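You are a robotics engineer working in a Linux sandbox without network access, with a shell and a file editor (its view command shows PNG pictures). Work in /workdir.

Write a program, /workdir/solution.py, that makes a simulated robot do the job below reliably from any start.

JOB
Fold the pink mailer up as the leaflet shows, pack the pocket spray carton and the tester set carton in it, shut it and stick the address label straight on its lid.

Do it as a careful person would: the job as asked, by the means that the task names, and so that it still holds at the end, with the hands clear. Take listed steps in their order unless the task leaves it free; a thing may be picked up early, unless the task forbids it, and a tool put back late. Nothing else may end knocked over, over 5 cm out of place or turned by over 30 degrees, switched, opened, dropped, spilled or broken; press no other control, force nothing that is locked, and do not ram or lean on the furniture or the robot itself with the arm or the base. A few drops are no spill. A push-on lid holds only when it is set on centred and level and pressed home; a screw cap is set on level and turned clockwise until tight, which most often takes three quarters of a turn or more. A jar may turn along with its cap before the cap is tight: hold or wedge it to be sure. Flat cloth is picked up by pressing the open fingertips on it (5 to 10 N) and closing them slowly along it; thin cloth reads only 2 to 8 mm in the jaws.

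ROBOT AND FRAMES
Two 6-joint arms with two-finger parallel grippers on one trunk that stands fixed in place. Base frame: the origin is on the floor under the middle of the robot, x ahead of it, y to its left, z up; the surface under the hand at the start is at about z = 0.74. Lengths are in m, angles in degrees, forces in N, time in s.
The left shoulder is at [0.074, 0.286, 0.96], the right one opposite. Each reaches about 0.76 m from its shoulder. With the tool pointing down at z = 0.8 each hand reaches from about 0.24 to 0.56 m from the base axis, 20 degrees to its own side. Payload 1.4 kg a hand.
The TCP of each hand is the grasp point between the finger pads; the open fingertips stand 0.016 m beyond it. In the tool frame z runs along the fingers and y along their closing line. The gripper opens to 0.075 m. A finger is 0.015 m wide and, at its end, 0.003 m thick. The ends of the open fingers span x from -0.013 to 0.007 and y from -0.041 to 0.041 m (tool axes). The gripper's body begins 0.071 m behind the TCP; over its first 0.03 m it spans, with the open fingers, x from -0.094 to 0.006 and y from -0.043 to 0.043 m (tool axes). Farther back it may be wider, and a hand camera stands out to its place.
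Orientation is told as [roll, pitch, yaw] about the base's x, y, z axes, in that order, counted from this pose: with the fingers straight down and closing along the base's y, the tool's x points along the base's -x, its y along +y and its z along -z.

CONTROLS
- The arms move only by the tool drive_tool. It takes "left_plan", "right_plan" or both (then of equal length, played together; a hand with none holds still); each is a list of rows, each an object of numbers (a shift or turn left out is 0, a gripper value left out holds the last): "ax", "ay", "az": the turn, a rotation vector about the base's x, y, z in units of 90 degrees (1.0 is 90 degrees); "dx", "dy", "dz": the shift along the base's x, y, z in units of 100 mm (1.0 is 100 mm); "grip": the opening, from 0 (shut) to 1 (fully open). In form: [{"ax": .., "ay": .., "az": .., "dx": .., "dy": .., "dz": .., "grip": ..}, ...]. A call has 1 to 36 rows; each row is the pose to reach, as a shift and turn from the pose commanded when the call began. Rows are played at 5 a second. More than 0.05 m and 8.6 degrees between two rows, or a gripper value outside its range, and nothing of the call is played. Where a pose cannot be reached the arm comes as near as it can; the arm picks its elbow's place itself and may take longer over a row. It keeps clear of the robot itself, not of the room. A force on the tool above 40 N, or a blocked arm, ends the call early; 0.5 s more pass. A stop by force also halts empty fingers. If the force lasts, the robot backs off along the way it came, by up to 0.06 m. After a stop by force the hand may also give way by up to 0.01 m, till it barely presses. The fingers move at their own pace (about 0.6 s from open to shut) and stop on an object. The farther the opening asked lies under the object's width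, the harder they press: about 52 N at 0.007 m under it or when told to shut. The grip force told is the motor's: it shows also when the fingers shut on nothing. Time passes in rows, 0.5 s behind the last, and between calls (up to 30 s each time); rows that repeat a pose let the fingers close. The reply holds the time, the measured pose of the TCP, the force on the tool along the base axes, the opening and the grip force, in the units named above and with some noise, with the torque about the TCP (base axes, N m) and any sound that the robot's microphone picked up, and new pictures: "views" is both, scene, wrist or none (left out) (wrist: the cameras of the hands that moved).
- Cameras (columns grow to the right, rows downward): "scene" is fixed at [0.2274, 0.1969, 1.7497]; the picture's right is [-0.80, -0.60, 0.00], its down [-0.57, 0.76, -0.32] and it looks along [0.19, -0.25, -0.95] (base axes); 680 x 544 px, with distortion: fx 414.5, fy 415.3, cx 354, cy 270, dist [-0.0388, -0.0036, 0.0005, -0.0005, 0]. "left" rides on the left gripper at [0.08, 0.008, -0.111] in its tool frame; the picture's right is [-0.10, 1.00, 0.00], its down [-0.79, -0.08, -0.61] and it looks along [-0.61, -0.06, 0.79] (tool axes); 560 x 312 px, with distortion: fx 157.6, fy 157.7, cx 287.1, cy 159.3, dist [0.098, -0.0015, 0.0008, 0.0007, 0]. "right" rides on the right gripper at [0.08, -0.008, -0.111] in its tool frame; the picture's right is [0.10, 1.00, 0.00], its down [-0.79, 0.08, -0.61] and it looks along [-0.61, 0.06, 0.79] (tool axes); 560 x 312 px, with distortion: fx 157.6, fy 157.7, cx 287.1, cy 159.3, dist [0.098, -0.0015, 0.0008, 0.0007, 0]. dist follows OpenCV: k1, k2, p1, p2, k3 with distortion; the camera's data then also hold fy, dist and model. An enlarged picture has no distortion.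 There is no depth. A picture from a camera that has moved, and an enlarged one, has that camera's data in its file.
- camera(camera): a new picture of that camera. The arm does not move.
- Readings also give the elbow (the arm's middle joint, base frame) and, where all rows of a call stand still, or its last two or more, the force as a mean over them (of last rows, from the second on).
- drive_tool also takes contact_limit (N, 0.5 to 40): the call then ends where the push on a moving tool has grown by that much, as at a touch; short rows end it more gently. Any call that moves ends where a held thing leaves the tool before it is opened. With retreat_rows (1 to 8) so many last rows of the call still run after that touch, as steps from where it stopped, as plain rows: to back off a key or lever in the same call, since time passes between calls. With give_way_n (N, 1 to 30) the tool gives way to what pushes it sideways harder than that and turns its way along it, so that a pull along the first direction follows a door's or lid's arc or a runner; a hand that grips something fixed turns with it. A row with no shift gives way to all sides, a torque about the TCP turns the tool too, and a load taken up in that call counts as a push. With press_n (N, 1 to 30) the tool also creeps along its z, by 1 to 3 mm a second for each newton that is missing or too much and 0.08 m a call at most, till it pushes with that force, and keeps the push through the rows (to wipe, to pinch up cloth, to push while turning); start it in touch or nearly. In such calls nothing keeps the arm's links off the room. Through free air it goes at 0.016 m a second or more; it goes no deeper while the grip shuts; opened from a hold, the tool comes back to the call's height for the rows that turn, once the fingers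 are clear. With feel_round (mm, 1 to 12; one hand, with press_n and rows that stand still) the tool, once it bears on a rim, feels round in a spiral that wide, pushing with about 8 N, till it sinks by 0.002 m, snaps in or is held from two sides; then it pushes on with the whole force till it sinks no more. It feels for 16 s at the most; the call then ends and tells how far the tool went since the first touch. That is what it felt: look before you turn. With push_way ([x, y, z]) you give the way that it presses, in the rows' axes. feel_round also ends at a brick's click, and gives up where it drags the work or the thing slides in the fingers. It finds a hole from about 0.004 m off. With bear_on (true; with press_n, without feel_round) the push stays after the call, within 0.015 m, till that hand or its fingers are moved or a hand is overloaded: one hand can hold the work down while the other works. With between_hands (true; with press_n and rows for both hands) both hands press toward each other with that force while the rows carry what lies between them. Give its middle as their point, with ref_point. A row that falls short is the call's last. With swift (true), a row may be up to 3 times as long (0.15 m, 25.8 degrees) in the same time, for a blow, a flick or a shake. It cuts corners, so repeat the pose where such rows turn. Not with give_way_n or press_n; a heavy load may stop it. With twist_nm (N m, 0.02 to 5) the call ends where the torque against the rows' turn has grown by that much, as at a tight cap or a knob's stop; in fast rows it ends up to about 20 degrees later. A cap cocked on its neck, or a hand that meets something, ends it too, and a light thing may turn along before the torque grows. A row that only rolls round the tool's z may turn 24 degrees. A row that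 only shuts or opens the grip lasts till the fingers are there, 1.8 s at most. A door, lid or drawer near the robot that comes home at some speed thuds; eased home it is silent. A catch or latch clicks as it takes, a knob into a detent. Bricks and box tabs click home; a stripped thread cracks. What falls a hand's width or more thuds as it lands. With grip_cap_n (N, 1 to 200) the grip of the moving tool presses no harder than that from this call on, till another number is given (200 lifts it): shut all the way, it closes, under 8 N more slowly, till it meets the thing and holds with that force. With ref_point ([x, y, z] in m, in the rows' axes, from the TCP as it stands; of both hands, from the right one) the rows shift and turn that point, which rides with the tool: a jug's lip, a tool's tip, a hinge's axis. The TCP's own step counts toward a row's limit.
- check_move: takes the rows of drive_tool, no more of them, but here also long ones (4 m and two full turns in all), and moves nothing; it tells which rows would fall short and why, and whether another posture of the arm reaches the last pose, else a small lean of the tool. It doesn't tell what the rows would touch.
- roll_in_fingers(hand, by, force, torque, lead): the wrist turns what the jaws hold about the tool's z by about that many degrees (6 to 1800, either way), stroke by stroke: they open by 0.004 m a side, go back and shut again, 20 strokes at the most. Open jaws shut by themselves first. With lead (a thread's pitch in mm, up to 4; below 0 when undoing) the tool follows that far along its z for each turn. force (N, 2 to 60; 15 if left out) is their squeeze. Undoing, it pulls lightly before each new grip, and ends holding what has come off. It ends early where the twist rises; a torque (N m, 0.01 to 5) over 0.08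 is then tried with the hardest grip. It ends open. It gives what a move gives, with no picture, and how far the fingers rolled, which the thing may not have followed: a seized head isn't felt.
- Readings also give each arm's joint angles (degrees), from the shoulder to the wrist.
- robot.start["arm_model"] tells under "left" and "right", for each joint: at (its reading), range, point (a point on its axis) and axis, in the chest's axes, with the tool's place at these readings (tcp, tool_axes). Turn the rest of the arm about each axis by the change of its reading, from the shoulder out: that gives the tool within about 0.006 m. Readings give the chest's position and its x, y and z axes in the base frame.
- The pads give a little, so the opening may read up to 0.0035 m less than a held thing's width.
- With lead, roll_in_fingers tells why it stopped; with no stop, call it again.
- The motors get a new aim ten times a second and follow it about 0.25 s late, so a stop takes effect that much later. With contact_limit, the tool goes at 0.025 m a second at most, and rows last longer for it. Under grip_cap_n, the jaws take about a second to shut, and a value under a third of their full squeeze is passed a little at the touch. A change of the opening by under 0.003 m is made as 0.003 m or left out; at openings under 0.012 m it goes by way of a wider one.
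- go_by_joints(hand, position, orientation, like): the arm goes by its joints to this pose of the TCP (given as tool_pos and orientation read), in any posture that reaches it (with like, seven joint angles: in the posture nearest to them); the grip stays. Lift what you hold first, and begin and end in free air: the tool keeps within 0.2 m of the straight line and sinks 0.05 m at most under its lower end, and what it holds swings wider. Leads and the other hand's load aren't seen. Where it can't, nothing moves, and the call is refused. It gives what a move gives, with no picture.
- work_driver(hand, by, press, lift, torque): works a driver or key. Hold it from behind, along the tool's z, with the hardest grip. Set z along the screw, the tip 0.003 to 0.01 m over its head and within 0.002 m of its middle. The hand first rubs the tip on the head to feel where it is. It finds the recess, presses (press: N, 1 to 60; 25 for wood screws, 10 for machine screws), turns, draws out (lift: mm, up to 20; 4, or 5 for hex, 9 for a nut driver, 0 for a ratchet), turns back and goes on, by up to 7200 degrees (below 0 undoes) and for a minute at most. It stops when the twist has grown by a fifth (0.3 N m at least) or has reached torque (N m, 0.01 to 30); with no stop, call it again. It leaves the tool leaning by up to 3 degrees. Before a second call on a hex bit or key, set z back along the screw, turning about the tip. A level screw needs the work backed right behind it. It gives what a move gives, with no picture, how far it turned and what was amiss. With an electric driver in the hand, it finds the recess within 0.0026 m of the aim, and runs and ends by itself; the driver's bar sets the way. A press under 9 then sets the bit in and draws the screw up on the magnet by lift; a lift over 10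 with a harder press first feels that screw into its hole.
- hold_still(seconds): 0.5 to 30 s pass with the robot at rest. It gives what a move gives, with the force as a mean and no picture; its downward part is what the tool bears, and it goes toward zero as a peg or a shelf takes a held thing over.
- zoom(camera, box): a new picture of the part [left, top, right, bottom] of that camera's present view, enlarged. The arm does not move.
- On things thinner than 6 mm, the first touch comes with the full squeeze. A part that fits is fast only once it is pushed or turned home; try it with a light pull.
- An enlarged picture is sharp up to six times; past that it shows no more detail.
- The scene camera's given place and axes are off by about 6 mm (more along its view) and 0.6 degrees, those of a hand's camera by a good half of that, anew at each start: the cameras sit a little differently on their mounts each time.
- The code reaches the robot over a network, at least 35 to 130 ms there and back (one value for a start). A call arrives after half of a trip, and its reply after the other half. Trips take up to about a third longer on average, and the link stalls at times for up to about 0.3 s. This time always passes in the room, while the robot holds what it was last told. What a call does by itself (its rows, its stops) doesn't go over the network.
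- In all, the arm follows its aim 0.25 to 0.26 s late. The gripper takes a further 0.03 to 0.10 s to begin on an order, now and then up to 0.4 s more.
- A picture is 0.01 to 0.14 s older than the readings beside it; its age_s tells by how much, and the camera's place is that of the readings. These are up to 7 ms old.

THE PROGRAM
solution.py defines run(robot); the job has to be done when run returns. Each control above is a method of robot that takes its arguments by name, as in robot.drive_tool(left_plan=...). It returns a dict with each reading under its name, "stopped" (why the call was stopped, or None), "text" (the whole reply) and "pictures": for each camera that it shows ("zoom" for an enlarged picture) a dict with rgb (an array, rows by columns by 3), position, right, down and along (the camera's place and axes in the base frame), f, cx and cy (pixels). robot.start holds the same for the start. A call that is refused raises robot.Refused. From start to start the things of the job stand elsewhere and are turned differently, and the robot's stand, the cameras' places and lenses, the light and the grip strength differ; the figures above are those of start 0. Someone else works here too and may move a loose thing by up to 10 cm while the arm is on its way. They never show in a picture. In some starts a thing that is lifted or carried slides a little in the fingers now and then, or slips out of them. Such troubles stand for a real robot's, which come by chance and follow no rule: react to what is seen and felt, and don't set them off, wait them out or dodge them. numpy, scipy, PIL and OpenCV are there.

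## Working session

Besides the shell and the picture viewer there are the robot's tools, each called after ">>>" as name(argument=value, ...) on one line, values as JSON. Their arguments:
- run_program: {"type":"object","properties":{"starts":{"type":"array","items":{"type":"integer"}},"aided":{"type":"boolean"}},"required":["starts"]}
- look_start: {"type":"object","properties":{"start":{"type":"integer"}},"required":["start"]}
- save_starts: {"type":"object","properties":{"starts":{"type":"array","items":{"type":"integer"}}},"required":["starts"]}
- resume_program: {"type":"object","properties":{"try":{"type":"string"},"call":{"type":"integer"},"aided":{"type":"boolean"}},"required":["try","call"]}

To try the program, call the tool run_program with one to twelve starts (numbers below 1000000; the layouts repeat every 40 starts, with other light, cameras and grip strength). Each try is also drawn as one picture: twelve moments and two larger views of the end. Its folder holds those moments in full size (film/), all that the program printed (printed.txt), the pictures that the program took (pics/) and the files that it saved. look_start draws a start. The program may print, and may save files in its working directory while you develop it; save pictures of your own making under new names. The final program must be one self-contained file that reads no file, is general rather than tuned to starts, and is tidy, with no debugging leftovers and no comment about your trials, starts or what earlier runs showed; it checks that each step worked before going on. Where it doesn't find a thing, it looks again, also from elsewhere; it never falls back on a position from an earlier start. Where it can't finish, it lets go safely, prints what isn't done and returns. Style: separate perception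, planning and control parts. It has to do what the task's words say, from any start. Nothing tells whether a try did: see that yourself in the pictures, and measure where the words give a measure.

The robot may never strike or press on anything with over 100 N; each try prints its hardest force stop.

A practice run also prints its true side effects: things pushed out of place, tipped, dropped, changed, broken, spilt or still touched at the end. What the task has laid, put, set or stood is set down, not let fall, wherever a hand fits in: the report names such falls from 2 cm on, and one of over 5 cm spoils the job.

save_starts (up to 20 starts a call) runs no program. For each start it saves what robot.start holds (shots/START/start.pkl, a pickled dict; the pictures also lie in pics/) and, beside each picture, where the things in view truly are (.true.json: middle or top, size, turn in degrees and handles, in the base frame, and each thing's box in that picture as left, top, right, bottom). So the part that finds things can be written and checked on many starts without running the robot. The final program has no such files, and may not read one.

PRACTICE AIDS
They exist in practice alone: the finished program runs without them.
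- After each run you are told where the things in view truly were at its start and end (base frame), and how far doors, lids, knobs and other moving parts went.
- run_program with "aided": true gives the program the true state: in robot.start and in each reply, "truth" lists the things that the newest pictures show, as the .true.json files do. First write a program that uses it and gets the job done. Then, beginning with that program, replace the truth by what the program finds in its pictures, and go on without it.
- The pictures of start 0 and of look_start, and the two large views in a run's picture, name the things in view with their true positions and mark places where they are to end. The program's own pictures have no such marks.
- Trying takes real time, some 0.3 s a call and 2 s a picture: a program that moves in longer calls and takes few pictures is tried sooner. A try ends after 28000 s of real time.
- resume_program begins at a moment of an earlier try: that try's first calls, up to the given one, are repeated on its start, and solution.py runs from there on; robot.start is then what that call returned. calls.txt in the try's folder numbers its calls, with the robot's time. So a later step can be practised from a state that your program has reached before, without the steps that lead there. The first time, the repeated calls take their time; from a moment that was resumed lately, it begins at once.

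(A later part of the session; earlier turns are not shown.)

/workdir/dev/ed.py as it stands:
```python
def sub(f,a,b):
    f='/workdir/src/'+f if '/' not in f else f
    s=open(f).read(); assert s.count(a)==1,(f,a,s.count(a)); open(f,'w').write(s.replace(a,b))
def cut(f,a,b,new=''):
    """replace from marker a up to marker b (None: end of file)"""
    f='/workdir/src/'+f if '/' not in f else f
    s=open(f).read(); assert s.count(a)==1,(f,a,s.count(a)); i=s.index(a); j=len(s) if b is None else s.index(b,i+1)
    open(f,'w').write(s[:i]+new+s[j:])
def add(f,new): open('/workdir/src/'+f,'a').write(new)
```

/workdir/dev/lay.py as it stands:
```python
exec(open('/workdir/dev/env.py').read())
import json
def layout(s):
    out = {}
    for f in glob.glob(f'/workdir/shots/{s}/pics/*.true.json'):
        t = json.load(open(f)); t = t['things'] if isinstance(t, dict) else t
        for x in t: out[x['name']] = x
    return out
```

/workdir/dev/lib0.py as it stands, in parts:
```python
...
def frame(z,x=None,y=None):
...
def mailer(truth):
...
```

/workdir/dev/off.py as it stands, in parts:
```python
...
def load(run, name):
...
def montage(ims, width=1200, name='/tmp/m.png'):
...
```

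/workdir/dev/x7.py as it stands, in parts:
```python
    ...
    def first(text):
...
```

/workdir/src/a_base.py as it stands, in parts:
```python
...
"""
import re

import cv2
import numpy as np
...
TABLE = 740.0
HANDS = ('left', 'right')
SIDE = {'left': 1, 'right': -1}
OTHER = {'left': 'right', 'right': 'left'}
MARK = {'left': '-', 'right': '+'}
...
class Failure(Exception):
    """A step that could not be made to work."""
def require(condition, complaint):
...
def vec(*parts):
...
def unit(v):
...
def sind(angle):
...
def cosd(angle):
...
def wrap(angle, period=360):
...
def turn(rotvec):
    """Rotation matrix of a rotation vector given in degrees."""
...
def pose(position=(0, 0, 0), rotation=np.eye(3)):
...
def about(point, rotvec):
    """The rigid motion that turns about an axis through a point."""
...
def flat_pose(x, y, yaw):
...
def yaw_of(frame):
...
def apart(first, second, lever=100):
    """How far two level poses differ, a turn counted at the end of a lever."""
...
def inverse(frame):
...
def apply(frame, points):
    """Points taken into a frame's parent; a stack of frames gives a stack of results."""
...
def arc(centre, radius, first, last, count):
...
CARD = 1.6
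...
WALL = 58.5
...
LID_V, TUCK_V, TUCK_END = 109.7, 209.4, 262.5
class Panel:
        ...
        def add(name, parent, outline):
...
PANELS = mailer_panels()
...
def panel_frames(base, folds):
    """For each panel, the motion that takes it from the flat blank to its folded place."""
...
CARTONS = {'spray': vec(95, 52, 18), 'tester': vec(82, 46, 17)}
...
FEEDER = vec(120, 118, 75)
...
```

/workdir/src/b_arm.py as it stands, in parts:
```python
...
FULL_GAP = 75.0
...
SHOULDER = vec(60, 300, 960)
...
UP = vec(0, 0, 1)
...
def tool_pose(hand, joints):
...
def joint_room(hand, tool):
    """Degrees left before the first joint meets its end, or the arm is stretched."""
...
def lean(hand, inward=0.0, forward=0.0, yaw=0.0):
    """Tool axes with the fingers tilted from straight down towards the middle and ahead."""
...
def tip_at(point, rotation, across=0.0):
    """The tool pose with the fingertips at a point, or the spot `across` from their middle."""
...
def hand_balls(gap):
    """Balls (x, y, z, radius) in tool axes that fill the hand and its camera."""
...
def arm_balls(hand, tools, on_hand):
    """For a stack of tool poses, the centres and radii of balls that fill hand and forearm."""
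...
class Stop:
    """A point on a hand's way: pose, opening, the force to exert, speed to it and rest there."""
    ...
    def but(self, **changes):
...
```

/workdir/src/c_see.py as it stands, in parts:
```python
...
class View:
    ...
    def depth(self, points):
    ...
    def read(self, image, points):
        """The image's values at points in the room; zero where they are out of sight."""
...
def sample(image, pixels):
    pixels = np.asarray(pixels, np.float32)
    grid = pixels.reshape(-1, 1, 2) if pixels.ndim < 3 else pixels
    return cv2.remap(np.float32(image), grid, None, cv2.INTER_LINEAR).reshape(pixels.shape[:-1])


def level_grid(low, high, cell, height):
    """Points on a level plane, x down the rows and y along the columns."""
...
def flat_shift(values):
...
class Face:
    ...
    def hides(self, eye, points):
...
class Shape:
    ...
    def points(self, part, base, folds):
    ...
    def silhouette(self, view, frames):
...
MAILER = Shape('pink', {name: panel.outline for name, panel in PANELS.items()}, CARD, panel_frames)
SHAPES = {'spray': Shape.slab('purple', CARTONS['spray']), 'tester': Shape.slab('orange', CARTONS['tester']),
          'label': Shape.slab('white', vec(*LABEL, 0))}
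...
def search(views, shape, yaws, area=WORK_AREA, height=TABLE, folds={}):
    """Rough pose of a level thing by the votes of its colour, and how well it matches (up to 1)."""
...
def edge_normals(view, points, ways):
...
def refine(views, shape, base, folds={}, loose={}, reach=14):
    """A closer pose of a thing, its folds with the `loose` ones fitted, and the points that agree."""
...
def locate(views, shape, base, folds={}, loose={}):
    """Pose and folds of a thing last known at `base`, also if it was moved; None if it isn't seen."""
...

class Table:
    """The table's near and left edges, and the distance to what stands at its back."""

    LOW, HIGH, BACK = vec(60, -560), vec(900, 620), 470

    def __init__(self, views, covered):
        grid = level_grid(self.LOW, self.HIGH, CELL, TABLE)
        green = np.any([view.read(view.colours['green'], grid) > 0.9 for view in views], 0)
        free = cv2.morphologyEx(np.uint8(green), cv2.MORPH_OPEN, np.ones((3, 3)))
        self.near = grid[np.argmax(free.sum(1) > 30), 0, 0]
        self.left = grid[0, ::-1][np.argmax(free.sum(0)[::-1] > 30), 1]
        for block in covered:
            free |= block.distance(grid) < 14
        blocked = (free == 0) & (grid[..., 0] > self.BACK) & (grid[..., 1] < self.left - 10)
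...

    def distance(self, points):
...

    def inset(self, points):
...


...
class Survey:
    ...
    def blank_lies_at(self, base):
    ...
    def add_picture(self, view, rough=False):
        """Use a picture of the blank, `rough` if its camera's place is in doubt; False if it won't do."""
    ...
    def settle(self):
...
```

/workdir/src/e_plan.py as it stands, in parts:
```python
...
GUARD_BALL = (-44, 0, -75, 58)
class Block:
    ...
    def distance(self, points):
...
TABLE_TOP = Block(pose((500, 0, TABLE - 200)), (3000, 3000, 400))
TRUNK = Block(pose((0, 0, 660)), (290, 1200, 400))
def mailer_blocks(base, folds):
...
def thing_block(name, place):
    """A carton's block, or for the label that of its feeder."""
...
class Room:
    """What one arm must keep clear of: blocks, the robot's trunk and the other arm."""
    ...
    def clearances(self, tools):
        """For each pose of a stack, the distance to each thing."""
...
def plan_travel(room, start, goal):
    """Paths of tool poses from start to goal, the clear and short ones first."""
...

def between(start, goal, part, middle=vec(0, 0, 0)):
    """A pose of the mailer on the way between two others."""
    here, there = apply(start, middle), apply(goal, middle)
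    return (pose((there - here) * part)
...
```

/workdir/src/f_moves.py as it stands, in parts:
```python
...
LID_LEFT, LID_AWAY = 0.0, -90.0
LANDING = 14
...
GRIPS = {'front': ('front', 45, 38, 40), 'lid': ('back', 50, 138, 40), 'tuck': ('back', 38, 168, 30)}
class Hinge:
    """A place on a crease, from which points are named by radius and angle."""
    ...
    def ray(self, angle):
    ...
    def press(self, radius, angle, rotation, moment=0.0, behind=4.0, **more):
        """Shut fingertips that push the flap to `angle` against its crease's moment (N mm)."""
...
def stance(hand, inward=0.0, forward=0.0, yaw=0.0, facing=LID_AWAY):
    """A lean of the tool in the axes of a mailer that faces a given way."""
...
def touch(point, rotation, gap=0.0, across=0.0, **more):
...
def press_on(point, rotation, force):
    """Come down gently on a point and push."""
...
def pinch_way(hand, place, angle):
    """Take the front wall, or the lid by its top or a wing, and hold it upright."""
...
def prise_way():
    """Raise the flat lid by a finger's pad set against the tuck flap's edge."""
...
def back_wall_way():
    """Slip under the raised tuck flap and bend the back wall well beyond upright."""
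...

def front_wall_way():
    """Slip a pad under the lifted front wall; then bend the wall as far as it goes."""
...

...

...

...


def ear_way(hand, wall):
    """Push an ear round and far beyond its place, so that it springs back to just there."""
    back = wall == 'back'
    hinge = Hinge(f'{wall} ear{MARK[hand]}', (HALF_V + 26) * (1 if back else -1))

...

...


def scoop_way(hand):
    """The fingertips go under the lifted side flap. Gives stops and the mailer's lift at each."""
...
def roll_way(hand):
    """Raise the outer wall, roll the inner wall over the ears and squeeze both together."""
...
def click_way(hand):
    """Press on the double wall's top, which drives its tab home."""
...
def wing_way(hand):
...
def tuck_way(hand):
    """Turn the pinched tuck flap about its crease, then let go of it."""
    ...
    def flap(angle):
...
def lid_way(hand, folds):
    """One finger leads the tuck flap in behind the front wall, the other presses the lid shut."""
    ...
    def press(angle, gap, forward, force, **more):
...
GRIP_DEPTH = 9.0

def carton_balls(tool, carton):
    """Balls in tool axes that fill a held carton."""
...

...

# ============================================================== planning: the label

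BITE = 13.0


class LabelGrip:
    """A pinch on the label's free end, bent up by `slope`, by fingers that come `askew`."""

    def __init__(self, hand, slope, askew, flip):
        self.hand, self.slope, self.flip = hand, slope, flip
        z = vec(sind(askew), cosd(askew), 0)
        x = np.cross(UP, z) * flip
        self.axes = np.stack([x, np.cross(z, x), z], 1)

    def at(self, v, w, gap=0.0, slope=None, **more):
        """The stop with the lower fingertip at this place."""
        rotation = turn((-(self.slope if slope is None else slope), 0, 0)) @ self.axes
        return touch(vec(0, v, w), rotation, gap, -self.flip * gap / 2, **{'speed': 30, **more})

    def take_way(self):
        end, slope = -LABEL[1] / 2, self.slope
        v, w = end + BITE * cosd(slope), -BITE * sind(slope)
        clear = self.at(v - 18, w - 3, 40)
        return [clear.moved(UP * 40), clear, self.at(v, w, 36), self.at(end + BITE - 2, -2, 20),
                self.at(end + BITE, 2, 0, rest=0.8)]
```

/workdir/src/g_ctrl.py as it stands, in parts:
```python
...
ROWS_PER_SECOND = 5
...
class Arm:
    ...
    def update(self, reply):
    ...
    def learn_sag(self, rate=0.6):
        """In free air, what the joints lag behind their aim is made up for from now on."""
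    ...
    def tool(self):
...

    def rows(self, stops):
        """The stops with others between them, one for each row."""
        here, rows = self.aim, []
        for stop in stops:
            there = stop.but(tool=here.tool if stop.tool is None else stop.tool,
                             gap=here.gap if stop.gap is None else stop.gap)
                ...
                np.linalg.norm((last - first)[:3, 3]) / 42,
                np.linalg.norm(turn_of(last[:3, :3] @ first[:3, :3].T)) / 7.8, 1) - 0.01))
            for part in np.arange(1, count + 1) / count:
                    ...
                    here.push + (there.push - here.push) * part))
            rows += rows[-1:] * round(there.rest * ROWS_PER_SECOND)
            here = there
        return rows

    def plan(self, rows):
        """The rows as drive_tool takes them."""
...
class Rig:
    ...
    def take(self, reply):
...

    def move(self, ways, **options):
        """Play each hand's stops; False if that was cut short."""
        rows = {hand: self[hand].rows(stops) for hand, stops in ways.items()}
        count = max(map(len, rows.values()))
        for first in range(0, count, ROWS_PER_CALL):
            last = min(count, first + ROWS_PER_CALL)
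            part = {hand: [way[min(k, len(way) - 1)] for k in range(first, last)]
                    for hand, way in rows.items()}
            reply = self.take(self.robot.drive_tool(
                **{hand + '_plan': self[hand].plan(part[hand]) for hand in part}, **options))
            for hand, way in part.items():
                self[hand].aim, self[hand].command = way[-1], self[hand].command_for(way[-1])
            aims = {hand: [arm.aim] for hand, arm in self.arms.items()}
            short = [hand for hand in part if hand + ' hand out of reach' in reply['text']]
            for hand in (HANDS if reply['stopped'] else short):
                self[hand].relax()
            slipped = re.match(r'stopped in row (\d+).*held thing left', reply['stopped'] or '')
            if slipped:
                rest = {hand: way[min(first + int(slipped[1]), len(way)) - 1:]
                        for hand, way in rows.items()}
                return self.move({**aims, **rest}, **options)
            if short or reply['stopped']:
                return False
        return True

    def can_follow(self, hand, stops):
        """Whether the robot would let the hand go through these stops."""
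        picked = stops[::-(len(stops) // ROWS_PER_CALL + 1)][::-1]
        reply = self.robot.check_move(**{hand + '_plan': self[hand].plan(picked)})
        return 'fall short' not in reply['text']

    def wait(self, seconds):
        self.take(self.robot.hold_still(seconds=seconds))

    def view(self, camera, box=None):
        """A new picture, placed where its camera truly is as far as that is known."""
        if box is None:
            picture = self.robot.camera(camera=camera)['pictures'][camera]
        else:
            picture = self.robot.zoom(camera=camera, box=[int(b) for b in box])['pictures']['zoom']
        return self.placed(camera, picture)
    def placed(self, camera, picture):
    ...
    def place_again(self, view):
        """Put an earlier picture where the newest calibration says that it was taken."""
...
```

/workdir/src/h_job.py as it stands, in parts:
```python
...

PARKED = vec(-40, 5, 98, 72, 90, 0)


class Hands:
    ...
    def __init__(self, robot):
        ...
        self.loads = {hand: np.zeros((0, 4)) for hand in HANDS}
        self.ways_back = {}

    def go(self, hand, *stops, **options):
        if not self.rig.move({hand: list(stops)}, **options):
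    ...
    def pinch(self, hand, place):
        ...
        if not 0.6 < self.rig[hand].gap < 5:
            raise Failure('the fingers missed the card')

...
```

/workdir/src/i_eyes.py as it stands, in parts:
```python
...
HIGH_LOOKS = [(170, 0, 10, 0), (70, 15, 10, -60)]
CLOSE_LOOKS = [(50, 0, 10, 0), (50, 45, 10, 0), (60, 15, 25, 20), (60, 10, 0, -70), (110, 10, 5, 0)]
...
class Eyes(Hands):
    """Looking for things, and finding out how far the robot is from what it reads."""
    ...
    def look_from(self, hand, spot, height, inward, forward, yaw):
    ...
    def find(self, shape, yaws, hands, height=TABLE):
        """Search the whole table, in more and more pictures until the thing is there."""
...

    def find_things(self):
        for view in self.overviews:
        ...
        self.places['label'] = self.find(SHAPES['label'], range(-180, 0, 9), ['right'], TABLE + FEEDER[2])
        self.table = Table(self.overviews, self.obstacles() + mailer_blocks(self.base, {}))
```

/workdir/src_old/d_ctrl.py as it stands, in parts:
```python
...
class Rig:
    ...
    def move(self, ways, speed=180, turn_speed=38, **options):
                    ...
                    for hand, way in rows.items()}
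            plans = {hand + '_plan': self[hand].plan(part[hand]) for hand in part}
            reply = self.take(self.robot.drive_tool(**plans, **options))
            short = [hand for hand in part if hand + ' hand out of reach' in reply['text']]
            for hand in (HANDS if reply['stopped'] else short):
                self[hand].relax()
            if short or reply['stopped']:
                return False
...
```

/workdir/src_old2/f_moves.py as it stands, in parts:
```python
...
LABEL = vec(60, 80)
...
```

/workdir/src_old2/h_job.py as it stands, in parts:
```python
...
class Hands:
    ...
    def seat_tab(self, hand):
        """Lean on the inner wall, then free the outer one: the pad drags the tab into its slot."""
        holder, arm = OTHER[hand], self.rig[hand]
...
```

```bash
cd /workdir && python3 - <<'E'
exec(open('/workdir/dev/ed.py').read())
cut('f_moves.py',"def front_wall_way():","def ear_way(",'''def hold_down_way(hand):
    """Press on the base while the other hand bends a wall."""
    if hand == 'right':
        return press_on(vec(0, -30, CARD + 1), stance(hand, 40, facing=LID_LEFT), 18)
    return press_on(vec(-50, 18, CARD + 1), stance(hand, 0, 32, facing=LID_LEFT), 15)


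def tilt_way(angle):
    """Lean the pinched lid back from where it rests, so that the front wall's edge rises."""
    hinge, held = Hinge('back'), pinch_way('left', 'lid', 90)[-2]
    return [held.placed(about(hinge.origin, (to - 90, 0, 0))).but(push=hinge.ray(to) * -3, rest=0, speed=60)
            for to in np.linspace(90, angle - 18, 5)]


def front_wall_way():
    """The stops that slip the fingertips under the lifted front wall, and those that bend it."""
    hinge = Hinge('front', 35)

    def tip(radius, angle, inward=50, moment=150, **more):
        return hinge.press(radius, angle, stance('right', inward, facing=LID_LEFT), moment,
                           **{'speed': 40, **more})

    under = [tip(radius, 0, 52, 0, behind=-height) for radius, height in ((80, 20), (68, 3), (45, 3))]
    return under, [tip(45, 15, 52, 60), tip(45, 30, 52, 100), *(tip(45, angle) for angle in range(45, 136, 15)),
                   tip(45, 148, 45, 300, rest=12), tip(45, 135, 45, 100), tip(45, 120, 50, 50),
                   tip(45, 100, 50, 0), tip(45, 70, 50, 0), tip(90, 55, 50, 0, speed=100)]


''')
cut('f_moves.py',"BITE = 13.0",None,'''BITE = 13.0
LABEL_SPOT = pose((20, 0, WALL + CARD))


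class LabelGrip:
    """A pinch on the label's free end by fingers that come `askew`; ways are in the label's axes."""

    LAYING_SLOPE = 48

    def __init__(self, slope, askew, flip):
        self.slope, self.askew, self.flip = slope, askew, flip
        z = vec(sind(askew), cosd(askew), 0)
        x = np.cross(UP, z) * flip
        self.axes = np.stack([x, np.cross(z, x), z], 1)

    def at(self, v, w, slope, gap=0.0, **more):
        """The stop with the lower fingertip at this place and the label's end bent up by `slope`."""
        return touch(vec(0, v, w), turn((-slope, 0, 0)) @ self.axes, gap, -self.flip * gap / 2,
                     **{'speed': 30, **more})

    def take_way(self):
        end, slope = -LABEL[1] / 2, self.slope
        v, w = end + BITE * cosd(slope), -BITE * sind(slope)
        clear = self.at(v - 18, w - 3, slope, 40)
        return [clear.moved(UP * 40), clear, self.at(v, w, slope, 36), self.at(end + BITE - 2, -2, slope, 20),
                self.at(end + BITE, 2, slope, rest=0.8)]

    def peel_way(self):
        return [self.at(v, w, self.slope) for v, w in ((-20, 25), (-10, 50), (0, 85))]

    def lay_way(self, free=LABEL[1] - BITE):
        """Set the far edge down, lower the rest about it and slip out from under the near end."""
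        def hinged(angle, lift=0):
            return self.at(LABEL[1] / 2 - free * cosd(angle), free * sind(angle) + lift, self.LAYING_SLOPE)

        end = LABEL[1] / 2 - free
        return [hinged(50, 25), hinged(50, 5), *map(hinged, (40, 25, 10, 4)),
                self.at(end, 4, self.LAYING_SLOPE, 24, rest=1), self.at(-55, 4, self.LAYING_SLOPE, 24),
                self.at(-75, 30, self.LAYING_SLOPE, 24)]


def smooth_way():
    """Press the label down spot by spot, from its far end on."""
    way = []
    for v in (30, 10, -10, -32):
        above, down, pressed = press_on(apply(LABEL_SPOT, (0, v, 1)), stance('right', 0, 15), 7)
        way += [stop.but(gap=34) for stop in (above, down, pressed.but(rest=0.6), down, above.but(speed=60))]
    return way
''')
cut('e_plan.py',"\n\ndef between(",None)
open('/workdir/src/f_places.py','w').write('''

# ============================================================== planning: places on the table

WALLS_UP = {'front': 86, 'back': 80}
BASE_CORNERS = PANELS['base'].outline


def side_folded(hand):
    return {name + MARK[hand]: 90 for name in ('front ear', 'back ear', 'outer', 'top', 'inner')}


TRAY = {'front': 90, 'back': 90, **side_folded('right'), **side_folded('left')}
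SHUT = {**TRAY, 'lid': 90, 'tuck': 90, 'wing+': 90, 'wing-': 90}


def thinned(balls, cell=16):
    return balls[np.unique(np.round(balls / cell), axis=0, return_index=True)[1]]


def shortfall(have, want, unit_of_cost):
    return (np.maximum(want - have, 0) / unit_of_cost) ** 2


class Stage:
    """The room that the mailer in one state and the hands' ways on it take up, in its axes."""

    def __init__(self, folds, ways, carried=BASE_CORNERS):
        self.carried, self.tools = carried, {}
        card = MAILER.points('edge', np.eye(4), folds)
        self.card, self.hands = thinned(np.c_[card, np.zeros(len(card))]), np.zeros((0, 4))
        for hand, way in ways.items():
            self.tools[hand] = np.array([stop.tool for stop in way])
            for stop in way:
                balls = np.vstack([GUARD_BALL, hand_balls(stop.gap)])
                self.hands = np.vstack([self.hands, np.c_[apply(stop.tool, balls[:, :3]), balls[:, 3]]])
        self.hands = thinned(self.hands[self.hands[:, 2] - self.hands[:, 3] < 135])
        low = self.hands[(self.hands[:, 3] < GUARD_BALL[3]) & (self.hands[:, 2] - self.hands[:, 3] < 90)]
        self.balls = np.vstack([self.card, low])

    @staticmethod
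    def clearance(block, bases, balls):
        return (block.distance(apply(bases, balls[:, :3])) - balls[:, 3]).min(-1, initial=500)

    def costs(self, bases, table, places):
        """How ill each of a stack of poses suits the stage, by cause."""
        costs = {'edge': shortfall(table.inset(apply(bases, self.carried)).min(-1), 12, 4),
                 'back': shortfall(self.clearance(table, bases, self.card), 20, 5),
                 'trunk': shortfall(self.clearance(TRUNK, bases, self.hands), 10, 4)
                 + shortfall(self.clearance(TRUNK, bases, self.card), 0, 12)}
        for hand, tools in self.tools.items():
            costs[hand] = shortfall(joint_room(hand, bases[:, None] @ tools).min(-1), 12, 2.5)
        for name, place in places.items():
            near = shortfall(self.clearance(thing_block(name, place), bases, self.balls), 22, 5)
            costs[name] = np.minimum(near, 14) if name in CARTONS else near
        return costs

    def best_place(self, yaws, table, places, near=(400, -10)):
        """The best pose and its cost; the first of the yaws is preferred."""
        bases = np.array([flat_pose(x, y, yaw) for yaw in yaws
                          for x in range(300, 531, 15) for y in range(-210, 181, 15)])
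        total = (sum(self.costs(bases, table, places).values())
                 + (np.linalg.norm(bases[:, :2, 3] - near, axis=1) / 70) ** 2
                 + np.repeat((np.array(yaws) - yaws[0]) / 8, len(bases) // len(yaws)) ** 2)
        return bases[total.argmin()], total.min()


def side_stage(hand):
    """One hand folds the ears and the double wall on its side while the other holds the mailer."""
    holder, (scoop, lifts) = OTHER[hand], scoop_way(hand)
    holds = pinch_way(holder, 'front', 86) + pinch_way(holder, 'lid', 80) * (hand == 'right')
    return Stage({**WALLS_UP, **(side_folded('right') if hand == 'left' else {})}, {
        holder: holds + [holds[-1].moved(UP * lifts[0])],
        hand: ear_way(hand, 'front') + ear_way(hand, 'back') + scoop + roll_way(hand) + click_way(hand)})


def wall_stage():
    under, bend = front_wall_way()
    left = (prise_way() + back_wall_way() + pinch_way('left', 'lid', 78) + tilt_way(78)
            + hold_down_way('left') + pinch_way('left', 'front', 86))
    return Stage({}, {'left': left, 'right': hold_down_way('right') + under + bend},
                 np.vstack([BASE_CORNERS * (0.8, 1, 1), (0, TUCK_END + 5, 0)]))


def lid_stage():
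    ways = {hand: pinch_way(hand, 'tuck', 90) + wing_way(hand) for hand in HANDS}
    ways['left'] += tuck_way('left') + lid_way('left', {'tuck': 42})
    return Stage(TRAY, ways)


def plan_label(table, places, box):
    """The grip on the label and the pose of the shut mailer that let one hand take and lay it."""
    best = (np.inf,)
    for flip in (-1, 1):
        for askew in range(-60, 61, 15):
            def taking(slope):
                grip = LabelGrip(slope, askew, flip)
                tools = places['label'] @ np.array([stop.tool for stop in grip.take_way() + grip.peel_way()])
                trunk = Room('right', hand_balls(40), []).clearances(tools).min()
                return (shortfall(joint_room('right', tools).min(), 10, 2.5) + shortfall(trunk, 15, 4)
                        + ((slope - 58) / 8) ** 2 + (askew / 25) ** 2), slope

            cost, slope = min(map(taking, range(40, 76, 5)))
            if cost < best[0]:
                grip = LabelGrip(slope, askew, flip)
                stage = Stage(SHUT, {'right': [stop.placed(LABEL_SPOT) for stop in grip.lay_way()]})
                others = {'label': places['label']}
                stay = sum(stage.costs(box[None], table, others).values())[0]
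                best = min(best, (cost + stay, grip, box), key=lambda option: option[0])
                if cost + 6 < best[0]:
                    yaws = yaw_of(box) + vec(0, -20, 20, -40, 40)
                    place, moved = stage.best_place(yaws, table, others, box[:2, 3])
                    best = min(best, (cost + moved + 6, grip, place), key=lambda option: option[0])
    return best[1:]


def plan_slide(stage, start, goal, table, places):
    """Poses on a way over the table from start to goal that keeps the stage clear of things."""
    swing = wrap(yaw_of(goal) - yaw_of(start))
    count = int(max(abs(swing) / 8, np.linalg.norm((goal - start)[:2, 3]) / 20)) + 7
    parts = np.linspace(0, 1, count)
    yaws = yaw_of(start) + swing * np.interp(range(count), (2, count - 3), (0, 1))
    line = start[:2, 3] + parts[:, None] * (goal - start)[:2, 3]
    asides = level_grid((-135, -135), (136, 136), 15, 0).reshape(-1, 3)[:, :2]
    moves = (np.linalg.norm(asides[:, None] - asides, axis=2) / 16) ** 2
    total, came_from = np.where(asides.any(1), np.inf, 0), []
    for place, yaw in zip(line[1:], yaws[1:]):
        bases = np.repeat(flat_pose(*place, yaw)[None], len(asides), 0)
        bases[:, :2, 3] += asides
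        came_from.append((total + moves).argmin(1))
        total = (total + moves).min(1) + sum(stage.costs(bases, table, places).values())
    chosen = [len(asides) // 2]
    for step in came_from[::-1]:
        chosen.insert(0, step[chosen[0]])
    way = line + asides[chosen]
    way[1:-1] = (way[:-2] + 2 * way[1:-1] + way[2:]) / 4
    return np.array([flat_pose(*place, yaw) for place, yaw in zip(way, yaws)])
''')
E
cat > dev/state.py <<'E'
exec(open('/workdir/dev/off.py').read()); exec(open('/workdir/dev/lay.py').read())
def offline(s):
    """base, table, places of a layout, from a run if there is one"""
    f=sorted(glob.glob(f'/workdir/runs/*_start{s}/found.pkl')+glob.glob(f'/workdir/shots/{s}/found.pkl'))
    if not f:
        class R: start=pickle.load(open(f'/workdir/shots/{s}/start.pkl','rb'))
        j=Eyes(R); j.base=search(j.overviews[:1],MAILER,range(0,360,6))[0]; j.survey.blank_lies_at(j.base)
        for v in j.overviews: j.survey.add_picture(v,True)
        j.survey.settle(); j.survey.settle(); j.base=j.survey.blank; j.find_things()
        f=[f'/workdir/shots/{s}/found.pkl']; pickle.dump(dict(table=vars(j.table),job=dict(base=j.base,places=j.places)),open(f[0],'wb'))
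    d=pickle.load(open(f[0],'rb')); t=Table.__new__(Table); t.__dict__.update(d['table'])
    return d['job']['base'],t,d['job']['places']
def chart(table,places,bases,k=.33):
    im=np.full((int(760*k),int(1000*k),3),255,np.uint8)
    def px(p): p=np.asarray(p); return np.round(np.stack([(500-p[...,1])*k,(860-p[...,0])*k],-1)).astype(np.int32)
    X,Y=np.meshgrid(860-np.arange(im.shape[0])/k,500-np.arange(im.shape[1])/k,indexing='ij'); P=np.stack([X,Y,X*0+TABLE],-1)
    im[table.inset(P)>0]=(200,230,200); im[table.distance(P)<0]=(120,120,120)
    for n,p in places.items():
        b=thing_block(n,p); cv2.fillPoly(im,[px(apply(b.frame,np.array([(-1,-1,0),(1,-1,0),(1,1,0),(-1,1,0)])*b.size/2))],dict(spray=(150,0,255),tester=(255,130,0),label=(0,0,0))[n])
    for pts,col in bases:
        q=px(pts); q=q[(q>=0).all(1)&(q<im.shape[1::-1]).all(1)]; im[q[:,1],q[:,0]]=col
    return im
def P(b): return f'({b[0,3]:.0f},{b[1,3]:.0f},{yaw_of(b):.0f})'
E
cat > /tmp/a.py <<'E'
exec(open('/workdir/dev/state.py').read())
import time
from multiprocessing import Pool
S=[(wall_stage(),0),(side_stage('right'),-90),(side_stage('left'),-90),(lid_stage(),-90)]
def one(s):
    try: base,t,pl=offline(s)
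    except Exception as e: return f'{s} {e!r}',None
    o=f'{s:2d} n{t.near:.0f} l{t.left:.0f}'; dr=[(MAILER.points('edge',base,{}),(255,150,150))]
    for (st,f),col in zip(S,((255,0,0),(0,0,255),(0,160,0),None)):
        b,c=st.best_place(f+vec(0,-8,8,-16,16),t,pl)
        o+=' '+P(b)+','.join(f'{k[:2]}{v[0]:.0f}' for k,v in st.costs(b[None],t,pl).items() if v[0]>2.5)
        if col: dr.append((apply(b,st.card[st.card[:,2]<20,:3]),col))
    g,p=plan_label(t,pl,b); o+=f' L{g.slope},{g.askew},{g.flip} '+(P(p) if p is not b else '')
    return o,chart(t,pl,dr)
t0=time.time()
with Pool(8) as p: R=p.map(one,range(20))
print('\n'.join(r[0] for r in R),time.time()-t0); montage([r[1] for r in R if r[1] is not None],1320)
E
nproc; python3 /tmp/a.py
```

```text
2
 0 n180 l292 (450,-15,0)te14 (390,-45,-90) (405,-45,-90) (375,0,-90) L60,0,-1 
 1 n308 l336 (390,0,0)sp14 (375,-30,-90) (405,-30,-90) (375,0,-90) L60,-15,1 (435,-105,-90)
 2 n276 l336 (465,45,0)sp14,te14 (360,120,-82)sp14 (405,-90,-98) (375,0,-90) L60,0,-1 
 3 n320 l332 (495,-60,0)sp9 (390,-75,-90)la3 (420,-75,-90) (390,15,-90) L60,0,-1 
 4 n140 l436 (375,0,8) (420,30,-90) (405,0,-90) (375,0,-90) L60,-30,1 (435,-60,-90)
 5 n180 l432 (375,135,8)sp14 (390,165,-82)sp14 (375,-15,-98) (375,0,-90) L60,0,-1 
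 6 n180 l332 (435,45,0)ba5,sp7,te7 (390,-30,-90)la4 (405,-45,-90) (375,0,-90) L60,15,-1 
 7 n224 l384 (375,-30,16)sp7 (390,0,-90)la3 (405,-15,-90) (375,0,-90) L60,0,-1 
 8 n220 l380 (450,-15,0)te14 (375,0,-82)la6 (390,-30,-90) (375,0,-90) L60,30,-1 
 9 n180 l384 (420,90,0)sp14 (420,105,-90)sp14 (465,15,-90) (375,0,-90) L70,0,-1 
10 n268 l388 (495,15,0)te8,la4 (390,30,-90)la4 (405,-15,-90) (375,0,-90) L60,0,-1 
11 n176 l432 (420,30,-8)la10 (420,75,-82) (405,30,-90) (375,0,-90) L60,0,-1 
12 n316 l388 (405,-60,-16) (405,-15,-90) (405,-15,-90) (390,15,-90) L60,0,-1 
13 n268 l384 (375,-30,0) (405,-15,-90) (405,-15,-90) (375,0,-90) L75,-45,1 (405,-45,-90)
14 n184 l392 (375,90,8)sp14,te14 (390,45,-90)la3 (405,-15,-90) (375,0,-90) L60,0,-1 
15 n228 l376 (435,15,0)te14 (420,15,-82) (405,-15,-90) (375,0,-90) L60,0,-1 
16 n188 l396 (405,60,0)sp14 (345,15,-82) (405,-60,-90) (375,0,-90) L60,0,-1 
17 n168 l336 (420,45,-8)ba10,le3,sp8,te3 (390,75,-90)te14 (405,-60,-90) (375,0,-90) L60,0,-1 
18 n216 l380 (480,-45,0) (405,105,-82)sp14 (465,-15,-82) (375,0,-90) L60,15,-1 
19 n260 l432 (450,75,0)sp14 (345,90,-74)la7 (405,45,-90) (375,0,-90) L60,0,-1  173.1226363182068
```

View /tmp/m.png

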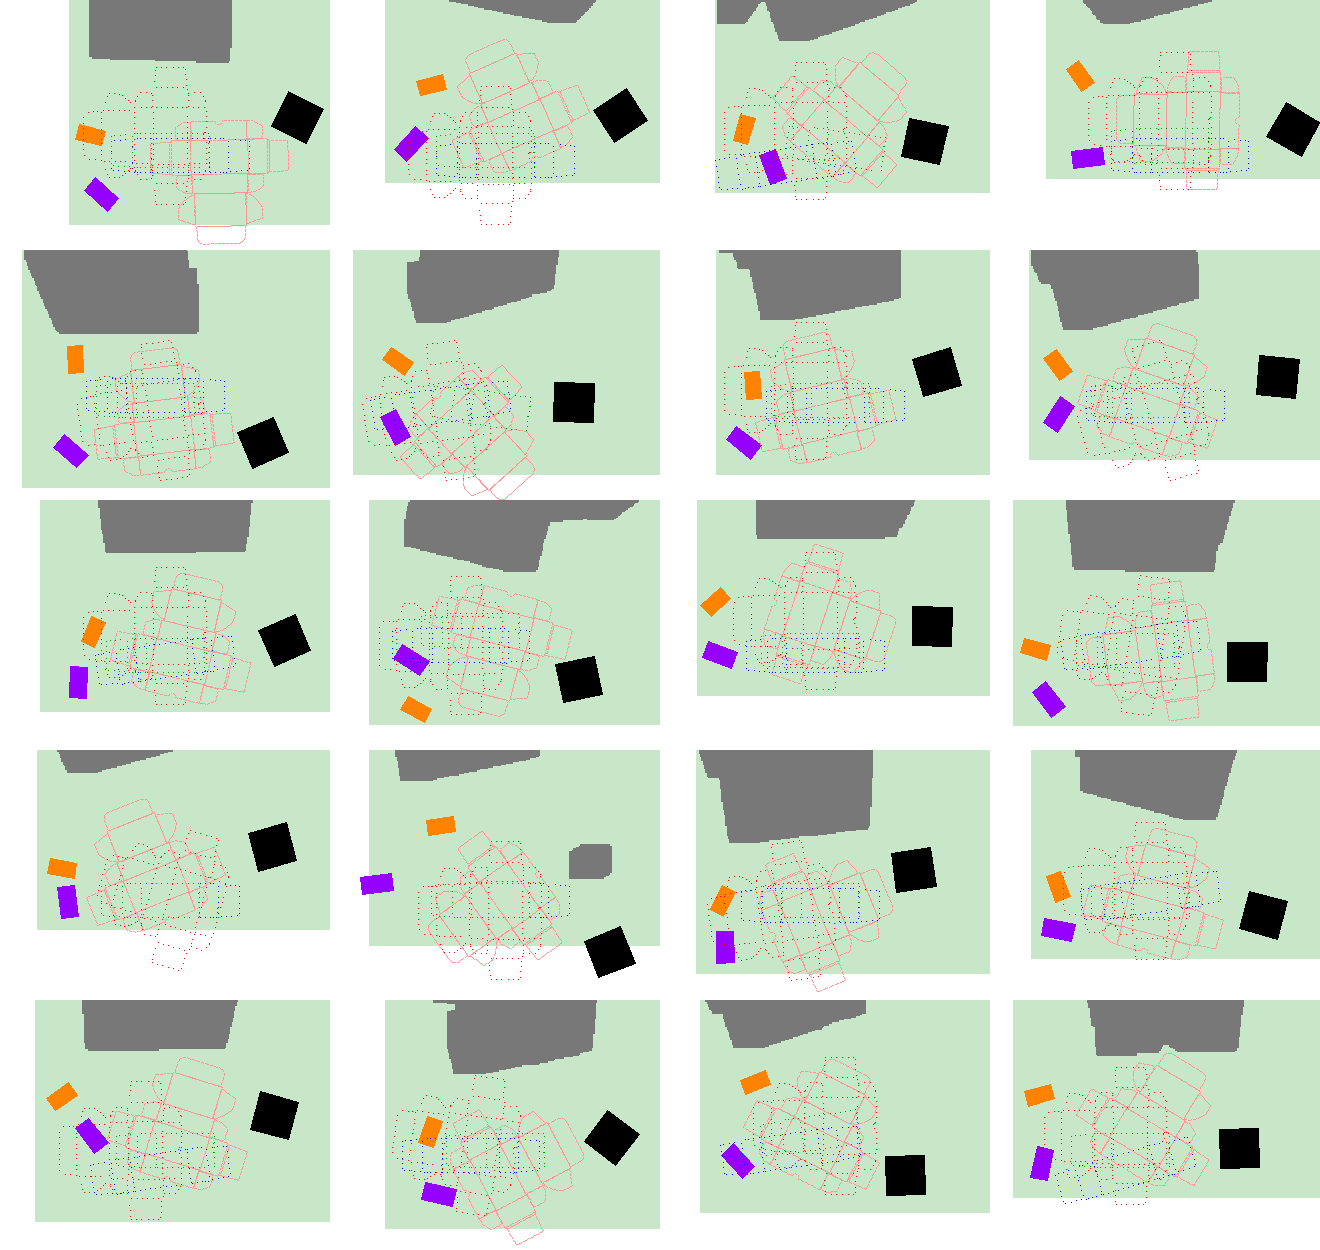

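```bash
cd /workdir && python3 - <<'E'
exec(open('/workdir/dev/ed.py').read())
sub('f_moves.py',"""    under = [tip(radius, 0, 52, 0, behind=-height) for radius, height in ((80, 20), (68, 3), (45, 3))]
    return under, [tip(45, 15, 52, 60), tip(45, 30, 52, 100), *(""","""    under = [tip(radius, 0, 40, 0, behind=-height) for radius, height in ((70, 24), (66, 3), (47, 3))]
    return under, [tip(46, 15, 42, 60), tip(45, 30, 46, 100), *(""")
cut('f_moves.py',"def carton_balls(","\n\n# ============================================================== planning: the label",'''def carton_balls(name, held):
    """Balls in tool axes that fill a carton in the hand."""
    spots = [CARTONS[name] * (a, b, 1) / 2 - vec(a, b, 0) * 12 for a in (-1, 0, 1) for b in (-1, 1)]
    return np.c_[apply(inverse(held), spots), [14] * len(spots)]


def packed_place(name, base):
    """Where a carton is let go: just over the floor, or over the carton that went in first."""
    return base @ pose((0, -3, 13 if name == 'spray' else 24), turn((7, 0, 0)))


def plan_carry(room, name, start, goal):
    """How much room the best grip leaves, the tool in the carton's axes, and the goal either way round."""
    options = []
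    for spin in (0, 180):
        for tilt in (-12, 0, 12, 24, 36):
            held = tip_at(UP * (CARTONS[name][2] - GRIP_DEPTH), turn((0, 0, spin)) @ lean('left', 0, tilt))
            clearance = room.clearances((start @ held)[None]).min()
            for end in (goal, goal @ flat_shift((0, 0, 180))):
                tools = np.array([start @ held, end @ held])
                ease = min(joint_room(room.hand, np.vstack([tools, pose(UP * 50) @ tools])).min() - 4, clearance)
                options.append((min(ease, 12) - abs(tilt - 6) / 12, held, end))
    return max(options, key=lambda option: option[0])
''')
cut('f_places.py',"    def __init__(self, folds, ways, carried","        card = MAILER",'''    def __init__(self, facing, folds, ways, carried=BASE_CORNERS):
        self.facing, self.carried, self.tools = facing, carried, {}
''')
cut('f_places.py',"    def best_place(","\n\ndef side_stage",'''    def rating(self, bases, table, places):
        """All costs together, with that of lying far from the middle or turned aside."""
        askew = wrap(np.degrees(np.arctan2(bases[:, 1, 0], bases[:, 0, 0])) - self.facing)
        return (sum(self.costs(bases, table, places).values()) + (askew / 8) ** 2
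                + (np.linalg.norm(bases[:, :2, 3] - BEST_SPOT, axis=1) / 70) ** 2)

    def best_place(self, table, places):
        bases = candidate_places(self.facing)
        return bases[self.rating(bases, table, places).argmin()]

    def swept(self, bases):
        """The balls in the room that are low enough to meet a carton."""
        low = self.balls[self.balls[:, 2] - self.balls[:, 3] < 28]
        return thinned(np.c_[apply(bases, low[:, :3]).reshape(-1, 3), np.tile(low[:, 3], len(bases))], 10)
''')
sub('f_places.py',"class Stage:",'''def candidate_places(facing):
    return np.array([flat_pose(x, y, facing + yaw) for yaw in (0, -8, 8, -16, 16)
                     for x in range(315, 511, 15) for y in range(-180, 181, 15)])


class Stage:''')
sub('f_places.py',"BASE_CORNERS = PANELS['base'].outline\n","BASE_CORNERS = PANELS['base'].outline\nBEST_SPOT = vec(400, -10)\n")
sub('f_places.py',"return Stage({**WALLS_UP","return Stage(LID_AWAY, {**WALLS_UP")
sub('f_places.py',"return Stage({}, {'left'","return Stage(LID_LEFT, {}, {'left'")
cut('f_places.py',"def lid_stage():","def plan_slide(",'''def lid_stage(hand, grip=None):
    """Both hands fold the wings, `hand` shuts the lid and the right one lays the label."""
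    ways = {each: pinch_way(each, 'tuck', 90) + wing_way(each) for each in HANDS}
    ways[hand] += tuck_way(hand) + lid_way(hand, {'tuck': 42})
    if grip:
        ways['right'] += [stop.placed(LABEL_SPOT) for stop in grip.lay_way()]
    return Stage(LID_AWAY, TRAY, ways)


def plan_label(table, label, bases):
    """The grip that best takes the label and lays it on the mailer at one of these poses.

    Gives the grips with their costs at each pose."""
    options = []
    for flip in (-1, 1):
        for askew in range(-60, 61, 15):
            def taking(slope):
                grip = LabelGrip(slope, askew, flip)
                tools = label @ np.array([stop.tool for stop in grip.take_way() + grip.peel_way()])
                trunk = Room('right', hand_balls(40), []).clearances(tools).min()
                return (shortfall(joint_room('right', tools).min(), 10, 2.5) + shortfall(trunk, 15, 4)
                        + ((slope - 58) / 8) ** 2 + (askew / 25) ** 2), slope

            cost, slope = min(map(taking, range(40, 76, 5)))
            options.append((cost, LabelGrip(slope, askew, flip)))
    rated = []
    for cost, grip in sorted(options, key=lambda option: option[0])[:8]:
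        stage = Stage(LID_AWAY, SHUT, {'right': [stop.placed(LABEL_SPOT) for stop in grip.lay_way()]})
        rated.append((grip, cost + sum(stage.costs(bases, table, {'label': label}).values())))
    return rated


def plan_finish(table, label):
    """Which hand shuts the lid and how the label is gripped, so that one place suits both."""
    bases = candidate_places(LID_AWAY)
    shutting = {hand: lid_stage(hand).rating(bases, table, {'label': label}) + 2 * (hand == 'right')
                for hand in HANDS}
    options = [((shutting[hand] + costs).min(), hand, grip)
               for grip, costs in plan_label(table, label, bases) for hand in HANDS]
    return min(options, key=lambda option: option[0])[1:]


''')
add('f_places.py','''

def in_the_way(name, place, swept):
    return (thing_block(name, place).distance(swept[:, :3]) - swept[:, 3]).min() < 6


def plan_parking(room, name, table, places, swept):
    """A pose for a carton clear of what will be swept, from which it can be packed later."""
    outline = np.vstack([face.edge for face in SHAPES[name].faces.values()])[::4]
    spots = np.array([flat_pose(x, y, yaw) for x in range(200, 640, 15) for y in range(-150, 450, 15)
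                      for yaw in range(0, 180, 30)])
    spots = spots[(table.inset(apply(spots, outline * 0.8)).min(1) > 0)]
    points = apply(spots, outline)
    spans, nearest = cKDTree(swept[:, :2]).query(points[..., :2], 3)
    clearance = (spans - swept[nearest, 3]).min((1, 2))
    clearance[cKDTree(swept[:, :2]).query(spots[:, :2, 3])[0] < 35] = -50
    for block in [table] + [thing_block(other, place) for other, place in places.items() if other != name]:
        clearance = np.minimum(clearance, block.distance(points).min(1) - 8)
    merit = (np.minimum(clearance, 20) + np.minimum(clearance, 50) / 5
             - np.linalg.norm(spots[:, :2, 3] - (330, 330), axis=1) / 40)
    box = packed_place(name, flat_pose(*BEST_SPOT, LID_AWAY))
    for spot in spots[np.argsort(-merit)[:150]]:
        if (plan_carry(room, name, places[name], spot)[0] > 0 and plan_carry(room, name, spot, box)[0] > 0):
            return spot
    raise Failure('there is no room to put a carton aside')


def pressing_tools(hand, points):
    """Tool poses for pressing on points of the table; they tilt ahead to reach far ones."""
    far = np.linalg.norm((points - SHOULDER * (1, SIDE[hand], 1))[..., :2], axis=-1)
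    poses = np.array([tip_at(vec(0, 0, 0), lean(hand, 22, forward)) for forward in range(31)])
    tools = poses[np.clip((far - 400) / 6, 0, 30).astype(int)]
    tools[..., :3, 3] += points
    return tools


def plan_drag(path, table, blocks):
    """Each hand's poses as it presses on the flat blank, for as much of a path as both can follow."""
    grid = level_grid((-180, -80), (181, 241), 20, CARD + 1).reshape(-1, 3)
    ring = np.c_[arc((0, 0), 24, 0, 315, 8), np.zeros(8)]
    spots = grid[np.all([np.any([face.holds(grid + step + 0.01) for face in MAILER.faces.values()], 0)
                         for step in ring], 0)]
    points, tools, room = apply(path, spots), {}, {}
    for hand in HANDS:
        tools[hand] = pressing_tools(hand, points)
        clearance = Room(hand, hand_balls(0), blocks).clearances(tools[hand].reshape(-1, 4, 4)).min(1)
        room[hand] = np.min([joint_room(hand, tools[hand]) - 6, clearance.reshape(points.shape[:2]) / 2 - 6,
                             table.inset(points) / 2 - 8], 0)
    beside = points[:, :, None, 1] - points[:, None, :, 1]
    ease = np.minimum(np.minimum(room['left'][:, :, None], room['right'][:, None, :]), (beside - 90) / 4)
    ease = np.minimum.accumulate(ease, 0)
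    span = np.linalg.norm(spots[:, None] - spots, axis=2)
    off_centre = np.linalg.norm((spots[:, None] + spots) / 2 - (0, 41, 0), axis=2)
    steps = (ease > 0).sum(0) * (span > 150)
    score = steps + np.minimum(span, 260) / 30 - off_centre / 60 + np.clip(ease[-1], 0, 10) / 10
    pair = np.unravel_index(np.where(steps > 2, score, -99).argmax(), score.shape)
    require(steps[pair] > 2, 'the blank lies out of reach')
    return {hand: tools[hand][:steps[pair], spot] for hand, spot in zip(HANDS, pair)}


def plan_look(room, target, inward, forward=10, yaw=0):
    """A pose from which the hand's camera has a point in view, as near the given lean as there is room."""
    options = [(abs(more) / 15 + abs(ahead) / 10 + abs(distance - 115) / 25,
                lean(room.hand, inward + more, forward + ahead, yaw), distance)
               for more in (0, -15, 15, -30) for ahead in (0, -10, 12, 24) for distance in (115, 85, 150, 200)]
    tools = np.array([tip_at(target - rotation[:, 2] * distance, rotation) for _, rotation, distance in options])
    costs = (shortfall(room.clearances(tools).min(1), 22, 4) + shortfall(joint_room(room.hand, tools), 10, 2)
             + [option[0] for option in options])
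    return tools[costs.argmin()]
''')
sub('c_see.py','''class Table:''','''def fold_evidence(view, base, folds):
    """How well a picture bears out the mailer's shape: the area of the right colour, and its edges."""
    frames = panel_frames(base, folds)
    pixel = view.depth(base[:3, 3]) / view.focal[0]
    area = (view.votes('pink') * MAILER.silhouette(view, frames)).sum() * pixel ** 2
    points = np.vstack([apply(frames[name], face.edge) for name, face in MAILER.faces.items()])
    ways = np.vstack([face.ways @ frames[name][:3, :3].T for name, face in MAILER.faces.items()])
    seen = view.read(view.clear, points) > 0.99
    for name, face in MAILER.faces.items():
        back = inverse(frames[name])
        seen &= ~face.hides(apply(back, view.frame[:3, 3]), apply(back, points))
    pixels, normals = edge_normals(view, points[seen], ways[seen])
    across = sample(view.light, pixels[:, None] + normals[:, None] * np.arange(-3.0, 4)[:, None])
    steps = abs(across[:, 2:] - across[:, :-2]).max(1)
    return area / 40 + (np.minimum(steps / 0.12, 1) - 0.4).sum()


def scan_fold(views, base, folds, creases, angles):
    """The angle, the same for all these creases, that the pictures bear out best."""
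    return max(angles, key=lambda angle: sum(
        fold_evidence(view, base, {**folds, **dict.fromkeys(creases, angle)}) for view in views))


class Table:''')
cut('h_job.py',"    def go(self, hand",None,'''    def move(self, ways, **options):
        require(self.rig.move(ways, **options), 'a hand was stopped on its way')

    def go(self, hand, *stops, **options):
        self.move({hand: list(stops)}, **options)

    def obstacles(self, *left_out):
        blocks = [thing_block(name, place) for name, place in self.places.items() if name not in left_out]
        return blocks + [self.table] * (self.table is not None)

    def room(self, hand, gap=FULL_GAP):
        other = self.rig[OTHER[hand]]
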